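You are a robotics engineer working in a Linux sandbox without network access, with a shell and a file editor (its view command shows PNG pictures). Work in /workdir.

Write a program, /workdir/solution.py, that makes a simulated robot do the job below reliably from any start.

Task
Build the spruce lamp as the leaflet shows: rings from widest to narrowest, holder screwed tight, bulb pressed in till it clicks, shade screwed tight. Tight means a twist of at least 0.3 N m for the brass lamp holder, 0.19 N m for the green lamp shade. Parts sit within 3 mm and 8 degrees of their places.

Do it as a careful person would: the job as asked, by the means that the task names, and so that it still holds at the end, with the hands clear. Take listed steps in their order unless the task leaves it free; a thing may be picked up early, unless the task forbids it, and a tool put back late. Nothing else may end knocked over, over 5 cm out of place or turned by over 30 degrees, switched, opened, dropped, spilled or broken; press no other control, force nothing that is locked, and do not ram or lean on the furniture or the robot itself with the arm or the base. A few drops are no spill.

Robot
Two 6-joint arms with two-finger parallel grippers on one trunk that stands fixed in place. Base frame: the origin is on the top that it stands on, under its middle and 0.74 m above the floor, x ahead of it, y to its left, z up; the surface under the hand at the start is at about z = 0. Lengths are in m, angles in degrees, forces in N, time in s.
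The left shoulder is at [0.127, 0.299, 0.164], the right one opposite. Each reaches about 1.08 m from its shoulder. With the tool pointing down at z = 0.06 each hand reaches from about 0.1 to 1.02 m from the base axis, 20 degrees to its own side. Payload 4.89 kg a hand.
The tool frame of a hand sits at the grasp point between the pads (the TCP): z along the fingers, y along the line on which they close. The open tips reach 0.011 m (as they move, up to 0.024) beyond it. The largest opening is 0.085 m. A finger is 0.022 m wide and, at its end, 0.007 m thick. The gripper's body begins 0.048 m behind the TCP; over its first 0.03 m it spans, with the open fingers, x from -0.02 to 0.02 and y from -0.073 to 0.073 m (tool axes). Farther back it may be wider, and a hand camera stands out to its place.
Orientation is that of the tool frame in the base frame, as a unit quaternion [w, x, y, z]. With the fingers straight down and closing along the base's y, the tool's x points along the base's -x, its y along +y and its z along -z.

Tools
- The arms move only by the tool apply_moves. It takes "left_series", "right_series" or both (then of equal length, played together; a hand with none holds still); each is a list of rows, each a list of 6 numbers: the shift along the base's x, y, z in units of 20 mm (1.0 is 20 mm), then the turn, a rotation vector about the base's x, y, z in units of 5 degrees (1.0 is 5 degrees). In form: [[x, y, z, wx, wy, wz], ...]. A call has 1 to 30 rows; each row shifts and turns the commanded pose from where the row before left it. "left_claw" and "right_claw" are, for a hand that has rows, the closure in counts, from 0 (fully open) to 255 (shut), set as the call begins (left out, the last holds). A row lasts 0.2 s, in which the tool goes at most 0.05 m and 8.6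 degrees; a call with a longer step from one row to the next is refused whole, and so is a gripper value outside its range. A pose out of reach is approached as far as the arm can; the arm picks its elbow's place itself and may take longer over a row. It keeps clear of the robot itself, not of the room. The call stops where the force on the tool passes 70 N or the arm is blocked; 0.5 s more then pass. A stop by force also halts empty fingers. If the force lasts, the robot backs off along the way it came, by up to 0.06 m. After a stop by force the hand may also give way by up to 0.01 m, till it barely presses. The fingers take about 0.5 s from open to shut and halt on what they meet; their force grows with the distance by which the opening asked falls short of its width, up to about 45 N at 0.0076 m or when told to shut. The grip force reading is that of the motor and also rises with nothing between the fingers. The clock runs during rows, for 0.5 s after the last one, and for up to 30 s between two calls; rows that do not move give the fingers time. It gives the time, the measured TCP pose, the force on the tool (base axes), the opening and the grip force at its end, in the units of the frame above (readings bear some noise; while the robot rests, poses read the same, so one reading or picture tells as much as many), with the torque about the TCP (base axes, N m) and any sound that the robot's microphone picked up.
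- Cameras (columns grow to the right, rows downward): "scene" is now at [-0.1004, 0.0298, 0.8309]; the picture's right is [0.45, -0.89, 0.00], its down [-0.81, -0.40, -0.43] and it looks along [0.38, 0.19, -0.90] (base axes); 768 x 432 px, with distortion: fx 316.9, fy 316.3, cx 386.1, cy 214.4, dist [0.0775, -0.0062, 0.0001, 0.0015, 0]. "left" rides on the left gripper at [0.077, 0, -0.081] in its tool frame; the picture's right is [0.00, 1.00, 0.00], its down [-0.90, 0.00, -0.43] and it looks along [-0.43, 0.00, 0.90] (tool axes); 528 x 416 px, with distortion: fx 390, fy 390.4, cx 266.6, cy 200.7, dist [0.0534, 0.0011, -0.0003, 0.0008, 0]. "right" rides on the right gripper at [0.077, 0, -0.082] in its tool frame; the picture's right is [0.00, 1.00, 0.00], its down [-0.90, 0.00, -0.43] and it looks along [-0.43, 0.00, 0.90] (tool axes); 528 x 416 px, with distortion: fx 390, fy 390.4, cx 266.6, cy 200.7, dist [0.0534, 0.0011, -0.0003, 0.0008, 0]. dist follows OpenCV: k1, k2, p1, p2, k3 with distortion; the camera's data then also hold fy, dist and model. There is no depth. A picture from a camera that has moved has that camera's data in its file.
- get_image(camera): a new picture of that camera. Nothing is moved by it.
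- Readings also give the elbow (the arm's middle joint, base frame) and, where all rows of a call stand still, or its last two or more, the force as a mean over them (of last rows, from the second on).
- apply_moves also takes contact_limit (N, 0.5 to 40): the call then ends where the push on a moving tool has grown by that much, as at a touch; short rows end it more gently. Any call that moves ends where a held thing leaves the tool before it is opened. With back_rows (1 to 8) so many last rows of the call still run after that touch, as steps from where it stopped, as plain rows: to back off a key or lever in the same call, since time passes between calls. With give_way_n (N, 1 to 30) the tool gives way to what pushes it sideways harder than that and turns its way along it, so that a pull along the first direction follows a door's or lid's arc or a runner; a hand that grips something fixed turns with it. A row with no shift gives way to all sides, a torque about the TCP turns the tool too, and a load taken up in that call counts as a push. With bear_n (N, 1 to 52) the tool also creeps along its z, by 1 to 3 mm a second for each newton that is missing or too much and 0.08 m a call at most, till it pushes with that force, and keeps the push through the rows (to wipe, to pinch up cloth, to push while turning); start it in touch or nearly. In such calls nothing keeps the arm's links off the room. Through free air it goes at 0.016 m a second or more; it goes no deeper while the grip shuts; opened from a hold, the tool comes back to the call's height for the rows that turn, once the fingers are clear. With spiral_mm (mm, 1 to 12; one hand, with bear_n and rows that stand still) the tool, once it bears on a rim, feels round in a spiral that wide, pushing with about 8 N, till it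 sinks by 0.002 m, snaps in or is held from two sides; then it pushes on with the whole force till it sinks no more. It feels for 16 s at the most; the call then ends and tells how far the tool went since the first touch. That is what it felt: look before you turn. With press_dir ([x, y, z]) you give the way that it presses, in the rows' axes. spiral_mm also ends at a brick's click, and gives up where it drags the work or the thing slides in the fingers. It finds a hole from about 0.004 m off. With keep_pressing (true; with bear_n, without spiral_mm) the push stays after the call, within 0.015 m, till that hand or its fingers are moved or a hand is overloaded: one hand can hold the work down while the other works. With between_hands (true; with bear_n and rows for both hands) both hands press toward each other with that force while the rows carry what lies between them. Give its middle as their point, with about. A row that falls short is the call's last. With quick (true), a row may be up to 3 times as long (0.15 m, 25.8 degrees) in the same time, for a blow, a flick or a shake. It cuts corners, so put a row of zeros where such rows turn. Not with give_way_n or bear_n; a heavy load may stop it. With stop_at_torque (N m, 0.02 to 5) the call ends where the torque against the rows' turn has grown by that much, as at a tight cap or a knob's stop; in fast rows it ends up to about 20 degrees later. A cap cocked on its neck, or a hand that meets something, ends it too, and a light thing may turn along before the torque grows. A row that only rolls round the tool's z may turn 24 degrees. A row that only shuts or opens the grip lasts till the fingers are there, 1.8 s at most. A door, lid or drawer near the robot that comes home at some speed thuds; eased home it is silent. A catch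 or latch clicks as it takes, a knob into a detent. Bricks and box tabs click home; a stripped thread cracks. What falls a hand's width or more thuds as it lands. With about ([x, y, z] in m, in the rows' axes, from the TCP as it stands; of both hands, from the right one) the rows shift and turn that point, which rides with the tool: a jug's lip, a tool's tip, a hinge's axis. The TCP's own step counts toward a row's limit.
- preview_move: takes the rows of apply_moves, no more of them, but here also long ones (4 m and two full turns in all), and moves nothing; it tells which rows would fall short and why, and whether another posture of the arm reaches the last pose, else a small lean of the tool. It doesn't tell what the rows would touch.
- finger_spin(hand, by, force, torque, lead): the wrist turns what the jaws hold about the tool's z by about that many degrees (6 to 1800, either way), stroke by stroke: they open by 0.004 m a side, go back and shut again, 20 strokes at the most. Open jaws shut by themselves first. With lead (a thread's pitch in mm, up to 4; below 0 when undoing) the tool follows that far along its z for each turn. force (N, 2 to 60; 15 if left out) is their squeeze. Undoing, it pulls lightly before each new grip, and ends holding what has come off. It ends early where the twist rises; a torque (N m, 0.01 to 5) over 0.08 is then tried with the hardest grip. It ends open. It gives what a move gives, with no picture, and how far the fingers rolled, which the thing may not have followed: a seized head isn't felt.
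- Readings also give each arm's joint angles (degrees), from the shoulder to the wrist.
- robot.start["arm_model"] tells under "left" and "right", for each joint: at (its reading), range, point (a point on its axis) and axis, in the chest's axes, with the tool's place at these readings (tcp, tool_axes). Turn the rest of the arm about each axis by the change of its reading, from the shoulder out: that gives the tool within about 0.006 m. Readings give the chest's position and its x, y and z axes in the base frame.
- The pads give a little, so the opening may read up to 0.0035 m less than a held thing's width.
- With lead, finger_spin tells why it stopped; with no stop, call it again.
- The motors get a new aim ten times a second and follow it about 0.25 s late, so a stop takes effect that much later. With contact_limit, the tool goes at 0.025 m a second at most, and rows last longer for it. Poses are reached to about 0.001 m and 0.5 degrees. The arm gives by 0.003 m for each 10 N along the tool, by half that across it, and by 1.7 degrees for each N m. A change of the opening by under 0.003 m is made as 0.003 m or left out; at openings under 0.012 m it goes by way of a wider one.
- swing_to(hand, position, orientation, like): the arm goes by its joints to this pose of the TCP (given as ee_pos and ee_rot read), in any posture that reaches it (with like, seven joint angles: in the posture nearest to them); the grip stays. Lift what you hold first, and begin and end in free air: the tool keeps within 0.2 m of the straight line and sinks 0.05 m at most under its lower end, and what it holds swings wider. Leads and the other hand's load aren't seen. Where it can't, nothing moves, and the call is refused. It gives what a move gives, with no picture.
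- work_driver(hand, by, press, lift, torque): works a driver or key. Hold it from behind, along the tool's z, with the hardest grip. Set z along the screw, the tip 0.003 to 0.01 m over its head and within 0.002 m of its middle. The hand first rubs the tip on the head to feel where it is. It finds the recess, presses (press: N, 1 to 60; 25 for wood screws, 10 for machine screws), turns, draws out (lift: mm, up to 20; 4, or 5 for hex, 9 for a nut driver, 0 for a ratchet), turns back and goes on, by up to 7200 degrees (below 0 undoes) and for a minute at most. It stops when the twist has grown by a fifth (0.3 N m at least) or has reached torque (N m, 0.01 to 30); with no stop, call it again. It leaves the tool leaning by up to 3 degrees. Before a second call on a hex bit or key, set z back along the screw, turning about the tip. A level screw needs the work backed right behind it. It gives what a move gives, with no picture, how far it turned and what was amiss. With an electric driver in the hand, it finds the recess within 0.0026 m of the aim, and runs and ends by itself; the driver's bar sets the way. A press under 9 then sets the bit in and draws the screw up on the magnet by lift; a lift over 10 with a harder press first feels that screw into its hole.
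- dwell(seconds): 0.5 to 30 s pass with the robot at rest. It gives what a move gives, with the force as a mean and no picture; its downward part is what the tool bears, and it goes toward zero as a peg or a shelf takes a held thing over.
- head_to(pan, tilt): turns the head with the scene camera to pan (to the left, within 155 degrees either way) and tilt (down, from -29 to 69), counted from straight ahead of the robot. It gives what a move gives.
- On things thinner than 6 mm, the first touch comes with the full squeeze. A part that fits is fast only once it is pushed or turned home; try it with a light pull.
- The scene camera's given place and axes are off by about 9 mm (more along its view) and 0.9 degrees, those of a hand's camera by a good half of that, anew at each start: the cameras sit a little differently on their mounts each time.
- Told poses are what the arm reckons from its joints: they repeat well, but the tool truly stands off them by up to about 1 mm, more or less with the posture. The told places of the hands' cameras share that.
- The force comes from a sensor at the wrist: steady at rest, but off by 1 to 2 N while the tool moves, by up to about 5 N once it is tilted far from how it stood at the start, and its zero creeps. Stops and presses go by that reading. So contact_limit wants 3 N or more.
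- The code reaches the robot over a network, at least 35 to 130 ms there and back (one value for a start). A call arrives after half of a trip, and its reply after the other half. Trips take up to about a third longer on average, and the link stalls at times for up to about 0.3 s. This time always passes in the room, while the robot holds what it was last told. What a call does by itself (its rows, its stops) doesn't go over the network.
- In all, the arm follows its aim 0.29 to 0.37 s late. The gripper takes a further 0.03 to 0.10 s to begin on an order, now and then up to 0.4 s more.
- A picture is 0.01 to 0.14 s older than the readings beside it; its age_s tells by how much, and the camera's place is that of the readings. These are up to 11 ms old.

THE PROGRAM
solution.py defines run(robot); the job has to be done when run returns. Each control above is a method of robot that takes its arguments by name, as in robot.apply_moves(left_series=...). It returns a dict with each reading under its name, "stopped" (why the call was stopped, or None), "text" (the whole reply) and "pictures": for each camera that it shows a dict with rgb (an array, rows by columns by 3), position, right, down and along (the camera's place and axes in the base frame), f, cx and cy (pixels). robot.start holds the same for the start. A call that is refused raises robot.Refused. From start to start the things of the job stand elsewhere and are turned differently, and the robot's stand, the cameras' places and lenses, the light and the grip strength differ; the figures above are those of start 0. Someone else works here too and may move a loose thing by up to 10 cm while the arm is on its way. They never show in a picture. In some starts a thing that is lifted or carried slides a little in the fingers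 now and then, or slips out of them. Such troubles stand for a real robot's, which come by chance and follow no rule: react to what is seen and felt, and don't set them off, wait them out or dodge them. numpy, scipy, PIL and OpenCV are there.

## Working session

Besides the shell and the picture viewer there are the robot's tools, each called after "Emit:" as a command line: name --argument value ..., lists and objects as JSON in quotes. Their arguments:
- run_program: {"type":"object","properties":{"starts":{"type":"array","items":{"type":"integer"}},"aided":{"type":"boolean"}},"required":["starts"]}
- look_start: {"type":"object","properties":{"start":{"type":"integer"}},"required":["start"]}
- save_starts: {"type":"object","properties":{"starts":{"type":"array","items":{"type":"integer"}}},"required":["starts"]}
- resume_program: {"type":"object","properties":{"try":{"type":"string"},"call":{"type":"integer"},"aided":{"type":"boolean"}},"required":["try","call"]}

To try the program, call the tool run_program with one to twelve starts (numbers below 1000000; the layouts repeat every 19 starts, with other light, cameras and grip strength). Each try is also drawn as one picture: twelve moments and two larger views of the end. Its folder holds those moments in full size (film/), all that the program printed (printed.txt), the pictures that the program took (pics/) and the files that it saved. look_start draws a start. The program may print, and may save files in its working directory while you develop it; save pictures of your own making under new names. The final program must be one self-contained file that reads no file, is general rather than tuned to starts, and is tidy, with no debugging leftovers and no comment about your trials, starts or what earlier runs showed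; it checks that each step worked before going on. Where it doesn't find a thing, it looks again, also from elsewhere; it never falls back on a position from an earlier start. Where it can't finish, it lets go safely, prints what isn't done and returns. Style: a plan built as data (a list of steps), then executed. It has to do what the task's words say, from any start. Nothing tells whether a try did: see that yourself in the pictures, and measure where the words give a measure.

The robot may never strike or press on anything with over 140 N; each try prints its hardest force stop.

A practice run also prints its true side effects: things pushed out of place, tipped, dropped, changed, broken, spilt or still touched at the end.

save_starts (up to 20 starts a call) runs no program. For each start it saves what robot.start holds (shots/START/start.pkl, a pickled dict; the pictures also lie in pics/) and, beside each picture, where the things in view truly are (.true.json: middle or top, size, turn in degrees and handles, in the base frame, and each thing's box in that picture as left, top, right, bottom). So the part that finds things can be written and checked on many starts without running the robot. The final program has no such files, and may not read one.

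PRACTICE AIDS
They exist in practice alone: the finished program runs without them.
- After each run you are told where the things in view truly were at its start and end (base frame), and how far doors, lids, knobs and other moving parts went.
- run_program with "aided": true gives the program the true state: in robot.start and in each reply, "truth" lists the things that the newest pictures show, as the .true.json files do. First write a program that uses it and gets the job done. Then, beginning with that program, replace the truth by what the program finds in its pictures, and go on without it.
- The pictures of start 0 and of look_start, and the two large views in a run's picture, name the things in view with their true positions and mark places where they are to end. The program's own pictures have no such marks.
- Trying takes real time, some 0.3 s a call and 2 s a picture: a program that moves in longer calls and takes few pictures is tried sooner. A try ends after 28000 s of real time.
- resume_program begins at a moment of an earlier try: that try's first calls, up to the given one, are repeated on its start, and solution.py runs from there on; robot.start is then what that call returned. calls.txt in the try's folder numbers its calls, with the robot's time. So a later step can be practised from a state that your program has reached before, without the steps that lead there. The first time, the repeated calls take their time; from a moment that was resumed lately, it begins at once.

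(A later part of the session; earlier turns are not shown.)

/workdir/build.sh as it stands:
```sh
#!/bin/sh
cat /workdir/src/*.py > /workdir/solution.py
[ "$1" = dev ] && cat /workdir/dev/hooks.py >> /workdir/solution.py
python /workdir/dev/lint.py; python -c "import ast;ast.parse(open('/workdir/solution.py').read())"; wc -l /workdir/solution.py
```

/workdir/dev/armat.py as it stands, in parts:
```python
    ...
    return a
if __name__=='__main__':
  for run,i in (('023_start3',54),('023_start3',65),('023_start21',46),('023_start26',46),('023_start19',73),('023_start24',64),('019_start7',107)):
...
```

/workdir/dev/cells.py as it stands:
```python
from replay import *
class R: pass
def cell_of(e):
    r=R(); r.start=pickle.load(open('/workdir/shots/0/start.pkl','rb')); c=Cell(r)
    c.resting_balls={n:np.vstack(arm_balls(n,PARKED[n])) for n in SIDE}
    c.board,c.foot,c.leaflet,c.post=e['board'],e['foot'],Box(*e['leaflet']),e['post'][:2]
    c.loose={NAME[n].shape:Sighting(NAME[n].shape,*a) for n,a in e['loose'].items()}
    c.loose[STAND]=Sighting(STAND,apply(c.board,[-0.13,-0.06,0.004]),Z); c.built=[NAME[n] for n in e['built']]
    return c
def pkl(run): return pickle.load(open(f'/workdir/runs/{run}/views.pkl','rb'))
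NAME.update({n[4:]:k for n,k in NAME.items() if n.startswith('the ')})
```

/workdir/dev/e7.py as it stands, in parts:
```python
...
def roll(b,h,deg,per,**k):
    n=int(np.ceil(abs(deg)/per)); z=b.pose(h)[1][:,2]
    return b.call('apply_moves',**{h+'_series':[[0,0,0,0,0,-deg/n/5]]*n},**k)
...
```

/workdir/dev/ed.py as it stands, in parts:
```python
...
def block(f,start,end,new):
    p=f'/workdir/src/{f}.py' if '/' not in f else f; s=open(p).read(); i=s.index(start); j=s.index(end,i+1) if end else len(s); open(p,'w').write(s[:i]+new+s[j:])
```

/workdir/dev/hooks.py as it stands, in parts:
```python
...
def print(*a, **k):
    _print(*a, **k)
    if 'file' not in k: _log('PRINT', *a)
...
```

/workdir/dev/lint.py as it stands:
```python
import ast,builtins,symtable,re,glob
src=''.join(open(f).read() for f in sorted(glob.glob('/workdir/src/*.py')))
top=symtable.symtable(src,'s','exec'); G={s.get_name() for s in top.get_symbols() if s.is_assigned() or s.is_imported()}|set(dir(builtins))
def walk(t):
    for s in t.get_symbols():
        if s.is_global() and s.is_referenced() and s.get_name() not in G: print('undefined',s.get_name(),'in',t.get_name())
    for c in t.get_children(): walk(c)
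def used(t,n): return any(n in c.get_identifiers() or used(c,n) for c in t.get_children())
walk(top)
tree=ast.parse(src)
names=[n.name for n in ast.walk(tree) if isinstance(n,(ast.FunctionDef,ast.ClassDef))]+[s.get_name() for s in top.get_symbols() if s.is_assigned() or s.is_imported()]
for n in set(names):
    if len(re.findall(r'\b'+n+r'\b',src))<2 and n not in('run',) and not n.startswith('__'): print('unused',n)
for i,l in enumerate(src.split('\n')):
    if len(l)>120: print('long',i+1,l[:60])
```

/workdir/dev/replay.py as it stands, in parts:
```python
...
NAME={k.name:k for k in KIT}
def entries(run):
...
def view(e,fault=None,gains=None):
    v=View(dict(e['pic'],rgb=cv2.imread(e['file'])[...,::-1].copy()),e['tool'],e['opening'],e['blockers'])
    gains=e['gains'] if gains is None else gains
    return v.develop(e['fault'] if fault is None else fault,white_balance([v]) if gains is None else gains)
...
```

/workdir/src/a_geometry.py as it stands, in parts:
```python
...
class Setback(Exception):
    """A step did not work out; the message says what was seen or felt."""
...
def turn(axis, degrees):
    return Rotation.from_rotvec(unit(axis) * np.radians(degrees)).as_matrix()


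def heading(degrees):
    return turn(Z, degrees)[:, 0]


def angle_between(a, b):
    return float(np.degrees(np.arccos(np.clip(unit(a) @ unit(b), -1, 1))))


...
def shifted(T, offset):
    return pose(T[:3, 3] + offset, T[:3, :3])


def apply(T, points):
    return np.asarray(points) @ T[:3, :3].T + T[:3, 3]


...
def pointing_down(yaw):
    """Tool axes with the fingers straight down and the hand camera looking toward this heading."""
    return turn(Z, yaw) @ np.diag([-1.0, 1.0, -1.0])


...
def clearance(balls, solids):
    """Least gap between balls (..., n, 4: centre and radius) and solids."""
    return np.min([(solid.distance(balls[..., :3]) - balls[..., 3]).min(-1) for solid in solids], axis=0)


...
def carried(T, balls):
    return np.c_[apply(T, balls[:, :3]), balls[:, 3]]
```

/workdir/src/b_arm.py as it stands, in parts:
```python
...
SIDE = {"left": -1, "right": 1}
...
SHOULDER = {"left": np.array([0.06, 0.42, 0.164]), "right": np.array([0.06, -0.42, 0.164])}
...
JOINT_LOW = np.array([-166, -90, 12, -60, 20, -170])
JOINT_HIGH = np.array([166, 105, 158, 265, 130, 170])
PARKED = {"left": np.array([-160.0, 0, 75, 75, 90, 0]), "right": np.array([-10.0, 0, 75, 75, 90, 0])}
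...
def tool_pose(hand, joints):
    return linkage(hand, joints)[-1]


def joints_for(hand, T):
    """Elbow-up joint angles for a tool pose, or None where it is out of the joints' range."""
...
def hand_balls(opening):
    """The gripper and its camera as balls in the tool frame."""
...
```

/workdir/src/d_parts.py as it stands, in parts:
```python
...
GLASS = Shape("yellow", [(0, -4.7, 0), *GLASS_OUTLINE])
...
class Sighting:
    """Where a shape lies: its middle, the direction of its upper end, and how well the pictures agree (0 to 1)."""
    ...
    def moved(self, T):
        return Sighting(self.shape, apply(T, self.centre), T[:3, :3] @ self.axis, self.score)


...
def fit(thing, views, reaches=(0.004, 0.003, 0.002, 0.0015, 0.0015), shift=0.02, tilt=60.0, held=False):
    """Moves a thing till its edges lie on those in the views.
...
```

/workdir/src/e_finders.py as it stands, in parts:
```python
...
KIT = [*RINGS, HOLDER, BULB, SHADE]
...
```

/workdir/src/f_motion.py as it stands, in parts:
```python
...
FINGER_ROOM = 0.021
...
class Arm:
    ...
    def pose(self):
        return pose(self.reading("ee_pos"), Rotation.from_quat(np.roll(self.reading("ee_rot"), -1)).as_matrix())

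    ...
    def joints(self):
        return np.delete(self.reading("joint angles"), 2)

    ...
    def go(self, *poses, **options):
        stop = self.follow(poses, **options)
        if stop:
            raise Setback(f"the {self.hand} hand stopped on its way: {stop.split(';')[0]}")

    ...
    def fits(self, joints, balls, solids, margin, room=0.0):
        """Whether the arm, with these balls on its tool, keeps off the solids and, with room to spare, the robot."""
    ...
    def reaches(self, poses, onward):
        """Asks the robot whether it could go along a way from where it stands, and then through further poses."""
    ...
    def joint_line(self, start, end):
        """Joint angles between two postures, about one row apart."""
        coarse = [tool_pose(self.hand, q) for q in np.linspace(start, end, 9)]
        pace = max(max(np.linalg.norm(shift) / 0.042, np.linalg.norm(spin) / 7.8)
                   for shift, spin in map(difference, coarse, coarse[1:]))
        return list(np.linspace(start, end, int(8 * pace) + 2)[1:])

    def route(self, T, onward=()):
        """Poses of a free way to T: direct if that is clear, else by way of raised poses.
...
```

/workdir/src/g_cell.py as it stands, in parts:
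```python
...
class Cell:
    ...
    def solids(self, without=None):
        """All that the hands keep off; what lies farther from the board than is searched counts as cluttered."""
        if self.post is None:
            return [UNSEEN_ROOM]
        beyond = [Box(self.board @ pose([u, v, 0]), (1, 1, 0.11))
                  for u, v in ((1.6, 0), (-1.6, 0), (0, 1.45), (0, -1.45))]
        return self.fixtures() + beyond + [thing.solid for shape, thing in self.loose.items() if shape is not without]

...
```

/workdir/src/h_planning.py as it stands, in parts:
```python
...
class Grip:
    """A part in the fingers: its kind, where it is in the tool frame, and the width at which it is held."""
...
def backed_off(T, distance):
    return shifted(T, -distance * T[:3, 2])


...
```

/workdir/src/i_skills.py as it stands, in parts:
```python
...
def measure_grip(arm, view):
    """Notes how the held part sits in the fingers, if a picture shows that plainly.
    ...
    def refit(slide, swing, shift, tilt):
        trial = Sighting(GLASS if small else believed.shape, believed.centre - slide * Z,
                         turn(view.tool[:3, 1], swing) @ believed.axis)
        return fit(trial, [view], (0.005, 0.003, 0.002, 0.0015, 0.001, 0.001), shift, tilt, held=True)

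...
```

```bash
cd /workdir && cat src/e_finders.py; cat dev/replay.py dev/ed.py
```

```text
# ----------------------------------------------------------------------------- finding things

KIT = [*RINGS, HOLDER, BULB, SHADE]
MAT_SIZE = (0.592, 0.252)
LEAFLET_WIDTH, LEAFLET_LENGTH, LEAFLET_LEAN = 0.42, 0.31, 30
GOOD_SCORE, FAINT_SCORE = 0.42, 0.3
SEARCHES = [("pale", (0.03, 0.045), 0.35, [SHADE.shape]),
            ("black", (0.018,), GOOD_SCORE, [STAND]),
            ("yellow", (0.01, 0.022), GOOD_SCORE, [HOLDER.shape, BULB.shape]),
            ("white", (0.01, 0.022), GOOD_SCORE, [ring.shape for ring in RINGS])]
DIRECTIONS = np.array([turn(Z, yaw) @ turn(Y, tilt) @ Z for tilt in range(0, 181, 10)
                       for yaw in np.linspace(0, 360, int(36 * np.sin(np.radians(tilt))) + 1, endpoint=False)])


def find_rectangle(views, region, size, colours, step):
    """Pose of a level rectangle of known size, within a box, that has the first colour and lies amid the second."""
    span = 2 * np.hypot(*region.half[:2])
    grid = plane_grid(pose(region.place[:3, 3]), span, span, step)
    votes = np.where(region.distance(grid) < 0, np.subtract(*colour_votes(views, grid, colours)), -1).astype(np.float32)
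    window = 2 * (np.array(size) / step / 2).astype(int) + 1

    def best_place(yaw):
        warp = cv2.getRotationMatrix2D((len(votes) / 2, len(votes) / 2), yaw, 1)
        turned = cv2.warpAffine(votes, warp, votes.shape)
        contrast = cv2.blur(turned, window) - 0.5 * cv2.blur(turned, window + 2 * (window.min() // 4))
        _, value, _, cell = cv2.minMaxLoc(contrast)
        return value, yaw, tuple(cv2.invertAffineTransform(warp) @ [*cell, 1])

    yaw = max(map(best_place, np.arange(-45.0, 135, 3)))[1]
    value, yaw, cell = max(map(best_place, yaw + np.arange(-3, 3, 0.2)))
    if value < 0.3:
        raise Setback(f"no {colours[0]} patch of {size[0]} by {size[1]} m is in view")
    return pose(grid[0, 0] + step * np.r_[cell, 0], turn(Z, yaw))


def find_leaflet(views, features, board):
    """The leaflet as a solid: its face is the plane, leaning away from the board, on which most features lie."""
    features = features[features[:, 2] > 0.01]
    bins = np.arange(-1, 1, 0.002)
    faces = []
    for yaw in np.arange(0, 360, 0.5):
        axes = turn(Z, yaw) @ turn(X, 90 - LEAFLET_LEAN)
        counts = np.convolve(np.histogram((features - board[:3, 3]) @ axes[:, 2], bins)[0], [1, 2, 1], "same")
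        faces.append((counts.max(), yaw, bins[counts.argmax()] + 0.001))
    count, yaw, offset = max(faces)
    if count < 20:
        raise Setback("the leaflet is not in view")
    axes = turn(Z, yaw) @ turn(X, 90 - LEAFLET_LEAN)
    foot = board[:3, 3] + offset * axes[:, 2]
    foot -= axes[:, 1] * foot[2] / axes[2, 1]
    strip = plane_grid(pose(foot + 0.04 * axes[:, 1], axes), 1.4, 0.07, 0.004)
    paper, wood = colour_votes(views, strip, ["white", "wood"]).mean(1)
    middle = strip[0, np.convolve(paper - wood, np.ones(int(LEAFLET_WIDTH / 0.004)), "same").argmax()]
    middle = foot + axes @ [(middle - foot) @ axes[:, 0], LEAFLET_LENGTH / 2, -0.1]
    return Box(pose(middle, axes), (LEAFLET_WIDTH / 2 + 0.004, LEAFLET_LENGTH / 2 + 0.004, 0.1))


def views_of_point(views, point, count=5):
    return sorted([view for view in views if view.sees(point)], key=lambda v: np.linalg.norm(v.eye - point))[:count]


def tangent_planes(views, seed, colour, radius):
    """Planes, as outward normal and offset, that graze the patch of colour which each view shows at a point."""
    planes = []
    for view in views:
        axes = frame_about(seed - view.eye)
        grid = plane_grid(pose(seed, axes), 2 * radius, 2 * radius, 0.0007)
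        pixels = view.project(grid)
        seen = view.sees(grid, pixels)
        labels = ndimage.label(ndimage.binary_opening(seen & (sample(view.colours[colour], pixels) > 0.5),
                                                      iterations=2))[0]
        central = labels[(labels > 0) & (np.linalg.norm(grid - seed, axis=-1) < radius / 3)]
        if central.size:
            patch = labels == np.bincount(central).argmax()
            points, whole = grid[patch], ndimage.binary_erosion(seen, iterations=3)[patch]
            for outward in (axes @ heading(angle) for angle in range(0, 360, 20)):
                k = (points @ outward).argmax()
                ray = unit(points[k] - view.eye)
                normal = unit(outward - ray * (outward @ ray))
                planes += [[*normal, normal @ view.eye]] * int(whole[k])
    return np.array(planes).reshape(-1, 4)


def inscribed(shape, planes, count):
    """The few poses, unlike each other, in which a shape best touches all the planes; with their misfits."""
    normals, along = planes[:, :3], DIRECTIONS @ planes[:, :3].T
    reach = np.max([r * np.sqrt(np.abs(1 - along ** 2)) + h * along for r, h in shape.corners], axis=0)
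    wanted, weights = planes[:, 3] - reach, np.ones_like(reach)
    for _ in range(6):
        weighted = normals.T * weights[:, None]
        centres = np.linalg.solve(weighted @ normals + 1e-9 * np.eye(3), weighted @ wanted[..., None])[..., 0]
        weights = 1 / (1 + ((centres @ normals.T - wanted) / 0.0012) ** 2)
    misfit, poses = -np.log(weights).mean(1), []
    for _ in range(count):
        k = misfit.argmin()
        poses.append((misfit[k], Sighting(shape, centres[k], DIRECTIONS[k])))
        misfit[DIRECTIONS @ DIRECTIONS[k] > 0.85] = np.inf
    return poses


def fit_resting(trials, views, supports):
    """The best fit from several first guesses, preferring poses that rest on the supports, and level ones most."""
    def merit(thing):
        return thing.score - 0.15 * ramp(abs(clearance(thing.rims, supports)), 0.001, 0.006)

    best = max([fit(thing, views) for thing in trials], key=merit)
    shape = best.shape
    nudged = [Sighting(shape, best.centre + 0.002 * way, unit(best.axis + 0.15 * lean))
              for way, lean in zip((Z, -Z, X, -X, Y, -Y), (0 * Z, 0 * Z, X, -X, Y, -Y))]
    best = max([best] + [fit(thing, views) for thing in nudged], key=merit)
    stances = [(Z, shape.half, 0.01)]
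    if shape in (BULB.shape, SHADE.shape) and abs(best.axis[2]) < 0.5:
        stances.append((unit(best.axis * [1, 1, 0]), shape.radius, (60, 0.01)))
    level = max([fit(Sighting(shape, np.r_[best.centre[:2], height + rise], axis), views,
                     (0.008, 0.005, 0.003, 0.002, 0.0015, 0.0015), (0.02, 0.02, 0.0001), tilt)
                 for height in (0, BOARD_TOP) for axis, rise, tilt in stances], key=merit)
    return level if merit(level) + 0.07 * (best.axis @ level.axis > 0.985) > merit(best) else best


def identify(seed, shapes, views, supports):
    """The shape and pose that best explain what the views show at a point, or None."""
    radius = 1.3 * max(np.hypot(shape.radius, shape.half) for shape in shapes)
    planes = {colour: tangent_planes(views, seed, colour, radius) for colour in {shape.colour for shape in shapes}}
    ranked = sorted([entry for shape in shapes if len(planes[shape.colour]) > 18
                     for entry in inscribed(shape, planes[shape.colour], 12)], key=lambda entry: entry[0])
    trials = [thing for misfit, thing in ranked[:12] if misfit < 2 and np.linalg.norm(thing.centre - seed) < radius]
    thing = trials and fit_resting(trials, views, supports)
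    possible = thing and clearance(thing.rims, supports) > -0.008 and len(views_of_point(views, thing.centre)) > 1
    return thing if possible else None


def find_parts(views, board, fixtures, shapes, margin=0.0):
    """Sightings of the things with these shapes that lie on and around the board, by shape."""
    found = {}
    for colour, heights, least_score, family in SEARCHES:
        family = [shape for shape in family if shape in shapes]
        grid = np.array([plane_grid(shifted(board, (z - BOARD_TOP) * Z), 0.9 + margin, 0.56 + margin, 0.003)
                         for z in heights])
        votes = np.array([colour_votes(views, level, [colour], 2)[0] ** 2 for level in grid])
        votes *= np.min([solid.distance(grid) for solid in fixtures + [t.solid for t in found.values()]], 0) > 0.005
        nearness = 1 - 0.5 * ramp(Box(board, (*np.divide(BOARD_SIZE, 2), 1)).distance(grid), 0, 0.25)
        for _ in range(40):
            missing = [shape.radius for shape in family if shape not in found]
            if not missing:
                break
            blurred = ndimage.gaussian_filter(votes, (0, max(missing) / 0.006, max(missing) / 0.006))
            if blurred.max() < 0.2:
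                break
            seed = grid.reshape(-1, 3)[((blurred - 0.2) * nearness).argmax()]
            votes[np.linalg.norm((grid - seed)[..., :2], axis=-1) < 0.015] = 0
            thing = identify(seed, family, views_of_point(views, seed), fixtures)
            if thing and thing.score > least_score:
                votes[thing.solid.distance(grid) < 0.008] = 0
                if thing.shape not in found or thing.score > found[thing.shape].score:
                    found[thing.shape] = thing
    return found


def stack_top(view, post):
    """The height at which the brass post goes into the topmost white ring; that of the foot if there is none."""
    heights = np.arange(FOOT_TOP - 0.01, POST_TOP - 0.002, 0.0005)
    front = np.r_[post + 0.0052 * unit(view.eye[:2] - post), 0] + heights[:, None] * Z
    white = sample(view.colours["white"], view.project(front)[None])[0]
    drop = np.convolve(white, np.r_[-np.ones(12), np.ones(12)] / 12, "valid")
    return heights[drop.argmax() + 12] if drop.max() > 0.5 else FOOT_TOP


from data import *
globals().update(load('abcdefghi'))
np.set_printoptions(suppress=True,precision=1,linewidth=200)
NAME={k.name:k for k in KIT}
def entries(run):
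    E=pickle.load(open(f'/workdir/runs/{run}/views.pkl','rb'))
    files=sorted(glob.glob(f'/workdir/runs/{run}/pics/*_left.json')+glob.glob(f'/workdir/runs/{run}/pics/*_right.json'))
    P=[(f,np.array(json.load(open(f))['position'])) for f in files]; k=0
    for i,e in enumerate(E):
        for j in range(k,len(P)):
            if np.abs(P[j][1]-e['pic']['position']).max()<2e-4 and not os.path.basename(P[j][0]).startswith('000'): e['file']=P[j][0][:-4]+'png'; k=j+1; break
        e['n']=i; e['run']=run
    return E
def view(e,fault=None,gains=None):
    v=View(dict(e['pic'],rgb=cv2.imread(e['file'])[...,::-1].copy()),e['tool'],e['opening'],e['blockers'])
    gains=e['gains'] if gains is None else gains
    return v.develop(e['fault'] if fault is None else fault,white_balance([v]) if gains is None else gains)
def draw(v,things,size=130,scale=2,held=True,centre=None):
    c=v.project(things[0].centre if centre is None else centre); l,t=np.round(c-size/2).astype(int)
    M=np.array([[scale,0,(-l+0.5)*scale-0.5],[0,scale,(-t+0.5)*scale-0.5]],float)
    im=cv2.warpAffine(v.rgb,M,(int(round(size*scale)),)*2,flags=cv2.INTER_CUBIC)
    for th,col in zip(things,[(255,0,0),(0,0,255),(255,0,255)]):
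        ev=edge_evidence(v,th,0.0015,held)
        if ev is None: continue
        for p in v.project(ev[0])@M[:,:2].T+M[:,2]: cv2.circle(im,tuple((p*16).round().astype(int)),16,col,-1,cv2.LINE_AA,4)
    return im
def sheet(tiles,cols,out='/workdir/m.png'):
    tiles=list(tiles)+[tiles[0]*0]*(-len(tiles)%cols)
    cv2.imwrite(out,np.vstack([np.hstack(tiles[i:i+cols]) for i in range(0,len(tiles),cols)])[...,::-1])
def held(e): return Sighting(NAME[e['held'][0]].shape,*e['held'][1:]).moved(e['tool'])
def sub(f,a,b,n=1):
    p=f'/workdir/src/{f}.py' if '/' not in f else f; s=open(p).read(); assert s.count(a)==n,(f,a,s.count(a)); open(p,'w').write(s.replace(a,b))
def block(f,start,end,new):
    p=f'/workdir/src/{f}.py' if '/' not in f else f; s=open(p).read(); i=s.index(start); j=s.index(end,i+1) if end else len(s); open(p,'w').write(s[:i]+new+s[j:])
```

```bash
cd /workdir && cp -r src src_v4 && nproc && cat > dev/deadend.py <<'EOF'
from cells import *
import sys
from multiprocessing import Pool
def put(c,hand,T,opening):
    a=c.arms[hand]; q=joints_for(hand,T); c.readings=dict(c.readings)
    c.readings.update({f'{hand}_ee_pos':T[:3,3],f'{hand}_ee_rot':np.roll(Rotation.from_matrix(T[:3,:3]).as_quat(),1),f'{hand}_joint angles':np.insert(q,2,0),f'{hand}_gripper_width':opening}); a.aim=a.pose; a.reaches=lambda *x:True
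    return a
def job(run):
    E=pkl(run); e=[x for x in E if x['post'] is not None and x['loose']][0]; c=cell_of(e)
    rng=np.random.default_rng(abs(hash(run))%1000*0+len(E)); out=[]
    n=0
    while n<40:
        hand='left' if rng.random()<0.5 else 'right'
        p=apply(c.board,[rng.uniform(-.3,.3),rng.uniform(-.14,.14),rng.uniform(0.01,0.04)])
        R=turn(heading(rng.uniform(0,360)),rng.uniform(0,66))@pointing_down(rng.uniform(0,360))
        T0=pose(p,R); T=backed_off(T0,0.06); op=rng.uniform(0.03,0.075); a=c.arms[hand]
        if not all(a.fits(joints_for(hand,t),hand_balls(op),c.solids(),0.002,FINGER_ROOM) for t in (T0,T)): continue
        n+=1; a=put(c,hand,T,op)
        ok=a.route(tool_pose(hand,PARKED[hand])) is not None
        out.append((run,hand,ok,a.joints.round(0),(T[:3,3]*1000).round(0)))
    return out
if __name__=='__main__':
    runs=[os.path.basename(d) for d in sorted(glob.glob('/workdir/runs/030_*')+glob.glob('/workdir/runs/023_*'))]
    with Pool(os.cpu_count()) as P: R=sum(P.map(job,runs),[])
    for hand in SIDE: print(hand,sum(r[1]==hand for r in R),'dead',sum(r[1]==hand and not r[2] for r in R))
    for r in R:
        if not r[2]: print(*r)
EOF
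cd dev && time OMP_NUM_THREADS=1 python deadend.py | head -50
```

```text
2
left 571 dead 0
right 389 dead 2
023_start23 right False [ 62.  65.  32.  42.  77. -10.] [192. 235.  84.]
030_start182 right False [  19.    3.  137.  123.   50. -166.] [261. -43.  79.]
real	1m4.619s
user	2m4.706s
sys	0m0.156s
```

```bash
cd /workdir && cat > /tmp/e1.py <<'EOF'
import sys; sys.path.insert(0,'dev')
from ed import *
block('f_motion','    def route(self, T, onward=()):','    def move_to_posture','''    def raised(self, joints, height):
        """The posture with the tool at least this high: lifted straight up or, failing that, from the shoulder."""
        T = tool_pose(self.hand, joints)
        rise, lever = max(height - T[2, 3], 0), np.linalg.norm((T[:3, 3] - SHOULDER[self.hand])[:2])
        straight = joints_for(self.hand, shifted(T, rise * Z))
        return joints - [0, np.degrees(rise / lever), 0, 0, 0, 0] if straight is None else straight

    def ways(self, start, end, detours):
        """Lists of postures from one to another: direct, by way of raised ones, and so many random detours."""
        upright = (start + end) / 2
        upright[1:5] = -5, 85, 80, 90
        lifts = [(self.raised(start, height), self.raised(end, height)) for height in (0, 0.14, 0.22, 0.28, 0.34, 0.4)]
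        scatter = np.random.default_rng(0).normal(0, 12, (detours, 2, 6))
        lifts += list(np.clip(lifts[2] + scatter, JOINT_LOW, JOINT_HIGH))
        for middle in ([], [upright]):
            for first, last in lifts:
                stops = [start, first, *middle, last, end]
                yield [start] + [b for a, b in zip(stops, stops[1:-1]) if min(np.abs(b - [a, end]).max(1)) > 1] + [end]

    def route(self, T, onward=(), detours=0):
        """Poses of a free way to T; None if there is none, or if the arm could not go on through the `onward` poses."""
        start, end = self.joints, joints_for(self.hand, T)
        if end is None:
            return None
        balls, solids = self.balls, self.cell.solids()
        ends = [(place[:3, 3], clearance(carried(place, balls), solids) - 0.002) for place in (self.aim, T)]

        def margin(joints):
            point = tool_pose(self.hand, joints)[:3, 3]
            return min([0.02] + [room + 0.1 * np.linalg.norm(point - end) for end, room in ends])

        for stops in self.ways(start, end, detours):
            line = [q for a, b in zip(stops, stops[1:]) for q in self.joint_line(a, b)]
            halves = (np.array(line) + np.array([start] + line[:-1])) / 2
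            if all(self.fits(q, balls, solids, margin(q)) for q in [*line[:-1], *halves[1:]]):
                poses = [tool_pose(self.hand, q) for q in line[:-1]] + [T]
                if self.reaches(poses, onward):
                    return poses
        return None

    def travel(self, T):
        poses = self.route(T) or self.route(T, detours=60)
        if poses is None:
            raise Setback(f"the {self.hand} hand has no free way to {np.round(T[:3, 3], 2)}")
        self.go(*poses)

''')
EOF
python /tmp/e1.py; sed -i 's/ok=a.route(tool_pose(hand,PARKED\[hand\])) is not None/ok=a.route(tool_pose(hand,PARKED[hand])) is not None; ok or print("detour",a.route(tool_pose(hand,PARKED[hand]),detours=60) is not None)/' dev/deadend.py
cd dev && time OMP_NUM_THREADS=1 python deadend.py | head -50
```

```text
detour True
left 571 dead 0
right 389 dead 1
030_start182 right False [  19.    3.  137.  123.   50. -166.] [261. -43.  79.]
real	1m4.047s
user	2m5.188s
sys	0m0.116s
```

```bash
cd /workdir && cat > /tmp/e2.py <<'EOF'
import sys; sys.path.insert(0,'dev')
from ed import *
block('i_skills','    def refit(slide, swing, shift, tilt):','    bonus, best = max(','''    def refit(slide, shift, tilt):
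        trial = Sighting(GLASS if small else believed.shape, believed.centre - slide * Z, believed.axis)
        return fit(trial, [view], (0.005, 0.003, 0.002, 0.0015, 0.001, 0.001), shift, tilt, held=True)

    trials = [(bonus, refit(slide, (0.0004, 0.0004, 0.002), 0.5 if small else 1.5))
              for slide, bonus in ((0, 0.1), (0.004, 0.07), (0.008, 0.07))]
    trials += [(0, refit(slide, 0.004, 3)) for slide in (0, 0.006) if not small]
''')
EOF
python /tmp/e2.py; ls dev; cat dev/data.py | head -30; cat > dev/tgrip.py <<'EOF'
from replay import *
from multiprocessing import Pool
class A: pass
def job(run):
    E=entries(run); out=[]; cur=None
    for e in E:
        if not e['held'] or 'file' not in e or e['by'] not in ('pick','look_past_part','lower_onto_lamp'): continue
        k=NAME[e['held'][0]]
        if e['by']=='pick' or cur is None: cur=Grip(k,Sighting(k.shape,*e['held'][1:]),k.width)
        a=A(); a.held=cur; measure_grip(a,view(e)); t=e['truth'].get(k.name)
        if t:
            th=cur.thing.moved(e['tool']); err=(th.centre-t['centre'])*1000
            out.append((run,e['n'],e['by'],k.name,np.hypot(*err[:2]),err[2],angle_between(th.axis,Z)-t['tilt'],th.score))
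    return out
if __name__=='__main__':
    runs=[os.path.basename(d) for d in sorted(glob.glob('/workdir/runs/030_*')+glob.glob('/workdir/runs/02[34]_*'))]
    with Pool(2) as P: R=sum(P.map(job,runs),[])
    pickle.dump(R,open('/tmp/tgrip.pkl','wb'))
    L=[r for r in R if r[2]=='lower_onto_lamp']
    for k in KIT:
        a=np.abs(np.array([r[4:] for r in L if r[3]==k.name])); print(k.name,len(a),'mean',a.mean(0).round(2),'max',a.max(0).round(1))
    for r in L:
        if r[4]>1.6 or abs(r[5])>2.5 or abs(r[6])>4: print(*r[:4],np.round(r[4:],2))
EOF
cd dev && time OMP_NUM_THREADS=1 python tgrip.py | head -50
```

```text
armat.py
base.py
both.sh
bulbtest.py
calib0.py
cells.py
collect1.py
collect2.py
data.py
deadend.py
e1.py
e10.py
e11.py
e2.py
e3.py
e4.py
e5.py
e6.py
e7.py
e8.py
ed.py
hooks.py
layouts.py
lint.py
mc.py
mkchaos.py
replay.py
simple.py
stats.py
surveys.py
t.py
t2.py
tbulb.py
tparts.py
tplan.py
tshade.py
tshots.py
tsurvey.py
tune.py
vis.py
import glob,json,pickle,os,re,sys,time
def load(*names):
    g={}
    exec(''.join(open('/workdir/src/'+f).read() for f in sorted(os.listdir('/workdir/src')) if f[0] in names[0]),g)
    return g
def pictures(folder,cam='left'):
    import cv2,numpy as np
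    out=[]
    for f in sorted(glob.glob(f'{folder}/pics/*_{cam}.json')):
        p=json.load(open(f)); p['rgb']=cv2.imread(f[:-4]+'png')[...,::-1].copy(); p['file']=f[:-4]+'png'; out.append(p)
    return out
def truth(layout):
    seen={}
    L=[t for c in ['scene','left','right'] for t in json.load(open(f'/workdir/shots/{layout}/pics/000_{c}.true.json'))['things']]
    for f in glob.glob(f'/workdir/runs/01[014]_start{layout}/log.pkl'):
        L+=[t for e in pickle.load(open(f,'rb'))['log'] for t in e['truth']]
    for t in L:
        if 'size' in t: seen[(t['name'],t['size'][0])]=t
    return seen
ring 1 36 mean [0.5 0.5 0.7 0.7] max [1.1 1.8 1.5 0.8]
ring 2 36 mean [0.6 0.5 0.6 0.7] max [1.6 1.4 2.2 0.8]
ring 3 36 mean [0.5 0.6 0.6 0.7] max [1.  1.3 1.4 0.8]
ring 4 36 mean [0.7 0.8 0.6 0.7] max [1.4 3.1 2.  0.9]
ring 5 35 mean [0.7 0.7 0.6 0.7] max [1.2 2.4 1.5 0.9]
ring 6 35 mean [0.7 0.7 0.8 0.8] max [1.8 2.4 3.5 0.9]
the holder 34 mean [0.7 0.6 0.9 0.8] max [1.5 1.5 1.9 0.8]
the bulb 38 mean [1.1 0.7 1.4 0.8] max [ 3.3  2.1 10.7  1. ]
the shade 34 mean [0.6 0.6 0.5 0.7] max [1.6 1.3 6.5 0.8]
023_start19 53 lower_onto_lamp ring 4 [ 0.4  3.1 -0.9  0.5]
023_start19 74 lower_onto_lamp the bulb [ 2.2  2.1 -1.7  0.8]
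023_start2 48 lower_onto_lamp the bulb [ 2.3  1.  -5.9  0.7]
023_start21 47 lower_onto_lamp the bulb [ 3.3  1.4 -7.8  0.7]
023_start26 52 lower_onto_lamp the shade [ 1.6 -1.  -0.6  0.5]
023_start27 36 lower_onto_lamp ring 6 [ 1.8  1.9 -1.2  0.7]
023_start28 57 lower_onto_lamp the bulb [ 2.6  0.5 -9.8  0.8]
024_start40 48 lower_onto_lamp the bulb [1.8 0.5 0.2 0.7]
030_start140 62 lower_onto_lamp the shade [ 0.7  0.8 -6.5  0.5]
030_start143 74 lower_onto_lamp the bulb [ 1.7 -0.3  0.1  0.9]
030_start160 36 lower_onto_lamp ring 6 [1.7 0.5 3.5 0.7]
030_start161 48 lower_onto_lamp the bulb [  3.2   0.5 -10.7   0.9]
030_start182 60 lower_onto_lamp the bulb [ 1.9  0.7 -0.7  0.9]
real	0m50.423s
user	1m20.202s
sys	0m11.150s
```

```bash
cd /workdir && for r in 030_start161 030_start182 030_start143; do echo == $r; grep -n -i -A12 "approach left the bulb" runs/$r/log.txt | tail -14 | cut -c1-230; done; grep -A12 "approach left the shade" runs/030_start140/log.txt | tail -13 | cut -c1-200
```

```text
== 030_start161
65: 313.5 approach left the bulb lean 11 in hand [-5.   0.  19.4] [57.3 -0. ] spare 16
66- 319.0 send set_opening ['left_claw']   p [160.9  -6.6  40.6] roll 132 F [ 0.8 -1.6  1.5] Tz 0.01 w 0.0176
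67- 320.7 measure_grip #46 the bulb in hand [-5.2  0.  18.2] [57.3  0.2] tilt 101.2 score 0.76 err [-0.3 -2.2  2.7] true tilt 90
68- 329.3 sight_lamp #47 0.65 post [ 0.1 -0.1]
69- 329.3 measure_grip #47 the bulb in hand [-6.2  0.2 18.3] [57.3  0.3] tilt 0.3 score 0.79 err [2.5 1.1 1.5] true tilt 11
70- 331.9 measure_grip #48 the bulb in hand [-6.4  0.2 18.5] [57.3  0.2] tilt 0.3 score 0.87 err [3.  1.2 0.5] true tilt 11
71- 335.5 send follow ['contact_limit'] stopped in row 5 (left hand): the force on the tool changed   p [304.  268.5 186.1] roll 0 F [ 1.3 -5.5 -0.2] Tz -0.83 w 0.0173
72- 352.3 send lower_onto_lamp ['bear_n', 'spiral_mm', 'press_dir'] stopped in row 2 (left hand): it sank and bears again, or is  p [309.5 269.7 179. ] roll 0 F [ 1.6 -4.7 -0.1] Tz -0.72 w 0.0173 | stopped in row 2 (left hand): it
73- 352.3 lower_onto_lamp z 0.1728 F [ 1.6 -4.7 -0.1]
74- 380.4 press_till_click False 
75- 380.4 is_socketed #49 True
76- 388.4 sight_on_lamp #50 the bulb z 0.1714 tilt 0.4 score 0.53 err [0.2 0.5 0.4] true tilt 0
77- 390.0 sight_on_lamp #51 the bulb z 0.1726 tilt 0.2 score 0.49 err [-0.1  0.4  1.6] true tilt 0
== 030_start182
74: 378.6 approach left the bulb lean 10 in hand [-4.9  0.  20.3] [56.4 -0. ] spare 16
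75- 384.3 send set_opening ['left_claw']   p [405.4 232.3  41.1] roll 56 F [ 0.  -0.6  0.1] Tz 0.02 w 0.0175
76- 386.1 measure_grip #58 the bulb in hand [-6.  -0.2 20.3] [56.4  0.2] tilt 90.0 score 0.76 err [-1.7 -1.7  1.7] true tilt 90
77- 390.8 sight_lamp #59 0.73 post [ 0.6 -0.8]
78- 390.8 measure_grip #59 the bulb in hand [-5.9 -0.3 20.3] [56.4  0.2] tilt 0.2 score 0.89 err [2.1 0.2 1.5] true tilt 1
79- 393.4 measure_grip #60 the bulb in hand [-6.4 -0.6 20.7] [56.4  0.1] tilt 0.3 score 0.94 err [ 1.8 -0.4  0.7] true tilt 1
80- 397.4 send follow ['contact_limit'] stopped in row 6 (left hand): the force on the tool changed   p [310.7 328.4 187. ] roll 1 F [ 0.8 -0.7  0.6] Tz -0.13 w 0.0175
81- 397.4 lower_onto_lamp z 0.1770 F [ 0.8 -0.7  0.6]
82- 412.3 send step []  snap p [311.1 328.7 180.2] roll 0 F [ 4.6  1.3 25.3] Tz -0.15 w 0.0175
83- 420.3 press_till_click True 
84- 426.6 sight_on_lamp #61 the bulb z 0.1699 tilt 0.9 score 0.53 err [ 1.4 -0.8 -0.1] true tilt 0
85- 430.5 approach left the shade lean 0 in hand [-0.   0.  17.9] [0. 0.] spare 16
86- 436.7 send set_opening ['left_claw']   p [347.8 179.5  60.4] roll 6 F [ 0.5 -0.5 -0.1] Tz -0.02 w 0.0551
== 030_start143
79: 496.6 approach left the bulb lean 15 in hand [-8.  -0.  21.4] [57.3  0. ] spare 6
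80- 502.3 send set_opening ['left_claw']   p [395.3 242.3  41.2] roll -163 F [-0.5 -1.2  1.6] Tz -0.02 w 0.018
81- 504.3 measure_grip #72 the bulb in hand [-8.1  0.1 21.4] [57.3  0.3] tilt 90.0 score 0.80 err [0.9 0.1 0.2] true tilt 90
82- 513.1 sight_lamp #73 0.56 post [-0.1  0.3]
83- 513.1 measure_grip #73 the bulb in hand [-8.7 -0.2 21.2] [57.3  0.2] tilt 0.1 score 0.84 err [-1.  -0.1  0.1] true tilt 0
84- 515.5 measure_grip #74 the bulb in hand [-9.3 -0.3 21. ] [57.3  0.2] tilt 0.1 score 0.91 err [-1.7  0.  -0.3] true tilt 0
85- 519.8 lower_onto_lamp z 0.1711 F [-1.4  2.1 -4.1]
86- 530.1 send step []  snap p [360.2 299.2 178.2] roll 0 F [-0.9  0.1 22.1] Tz 0.13 w 0.0177
87- 538.1 press_till_click True 
88- 545.4 sight_on_lamp #75 the bulb z 0.1728 tilt 0.2 score 0.49 err [-0.   0.5  2.8] true tilt 0
89- 549.7 approach left the shade lean 0 in hand [ 0.  -0.  17.9] [ 0. -0.] spare 16
90- 556.2 send set_opening ['left_claw']   p [267.4  48.3  60.2] roll -3 F [-0.7 -0.8 -0.2] Tz 0.0 w 0.0542
91- 558.0 measure_grip #77 the shade in hand [-0.2 -0.  17.7] [ 0.1 -0.1] tilt 0.2 score 0.68 err [-0.6  0.2  0.3] true tilt 0
 427.4 approach left the shade lean 10 in hand [ 7.7 -0.  15.1] [-36.8   0. ] spare 16
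 433.7 send set_opening ['left_claw']   p [349.2  31.3  48.3] roll -16 F [-0.1  0.1  1. ] Tz 0.02 w 0.0541
 435.5 measure_grip #60 the shade in hand [ 7.1  0.2 15.9] [-37.1  -0.4] tilt 50.8 score 0.64 err [ 1.4 -0.9  0.4] true tilt 51
 441.7 sight_lamp #61 0.71 post [ 0.3 -0.2]
 441.7 measure_grip #61 the shade in hand [ 7.4  0.2 16.1] [-39.   -0.8] tilt 2.3 score 0.52 err [-0.2  1.1  1. ] true tilt 5
 443.4 measure_grip #62 the shade in hand [ 7.7  0.2 16.4] [-39.3  -0.7] tilt 0.5 score 0.49 err [0.3 0.7 0.8] true tilt 7
 449.0 send follow ['contact_limit'] stopped in row 15 (left hand): the force on the tool changed  p [278.6 252.4 207. ] roll 147 F [-1.3  1.   1.8] Tz -0.11 w 0.0541
 453.4 send lower_onto_lamp ['bear_n', 'spiral_mm', 'press_dir'] stopped in row 2 (left hand): it sank and bears again, or is  p [279.5 250.3 199.1] roll 146 F [-1.3  0.9  1.7] Tz -0.09 w 0.0541 | sto
 453.4 lower_onto_lamp z 0.1818 F [-1.3  0.9  1.7]
 458.7 sight_on_lamp #63 the shade z 0.1806 tilt 0.4 score 0.84 err [-0.2 -0.3  1.6] true tilt 0
 460.2 sight_on_lamp #64 the shade z 0.1806 tilt 0.3 score 0.85 err [-0.2 -0.4  1.6] true tilt 0
 478.3 turn_stroke False roll -165 z 0.1929 [-165]4
 495.1 turn_stroke False roll -165 z 0.1931 [-165]5
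```

```bash
cd /workdir && sed -n 76,100p runs/030_start161/log.txt | cut -c1-200; cat runs/030_start161/printed.txt
```

```text
 388.4 sight_on_lamp #50 the bulb z 0.1714 tilt 0.4 score 0.53 err [0.2 0.5 0.4] true tilt 0
 390.0 sight_on_lamp #51 the bulb z 0.1726 tilt 0.2 score 0.49 err [-0.1  0.4  1.6] true tilt 0
 408.3 send step []  snap p [287.2 264.  214.7] roll 20 F [-2.9  1.1 26.2] Tz -0.01 w 0.0
 417.2 press_till_click True 
 422.4 approach left the shade lean 0 in hand [ 0.   0.  21.9] [0. 0.] spare 16
 428.6 send set_opening ['left_claw']   p [207.1  90.3  63.8] roll 6 F [ 0.8 -1.2  1. ] Tz -0.02 w 0.056
 430.5 measure_grip #53 the shade in hand [ 0.1  0.1 21.2] [0.9 0.3] tilt 0.8 score 0.78 err [0.8 0.3 1.2] true tilt 0
 433.8 sight_lamp #54 0.70 post [0.8 0.4]
 433.8 measure_grip #54 the shade in hand [ 0.4 -0.2 21.3] [0.3 0.3] tilt 0.7 score 0.69 err [-0.2 -0.3  0.7] true tilt 1
 435.3 measure_grip #55 the shade in hand [ 0.6  0.  21.3] [0.5 0.6] tilt 0.3 score 0.68 err [0.1 0.2 0.7] true tilt 0
 441.4 send follow ['contact_limit'] stopped in row 17 (left hand): the force on the tool changed  p [287.3 263.  201.7] roll 6 F [-0.4  0.2  1.6] Tz -0.04 w 0.056
 441.4 lower_onto_lamp z 0.1804 F [-0.4  0.2  1.6]
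 445.5 sight_on_lamp #56 the shade z 0.1804 tilt 0.6 score 0.85 err [ 0.7 -0.4  1.4] true tilt 0
 447.0 sight_on_lamp #57 the shade z 0.1804 tilt 0.6 score 0.85 err [ 0.7 -0.4  1.4] true tilt 0
 463.6 turn_stroke False roll -165 z 0.1931 [-165]3
 478.0 turn_stroke False roll -165 z 0.1926 [-165]1
 490.3 turn_stroke True roll 114 z 0.1950 [122]-25 22 27 32
 494.6 sight_on_lamp #58 the shade z 0.1741 tilt 0.5 score 0.82 err [0.6 0.  0.1] true tilt 0
 498.7 PRINT The lamp is built.
The lamp is built.
```

```bash
cd /workdir && ./build.sh dev
```

```text
1817 /workdir/solution.py
```

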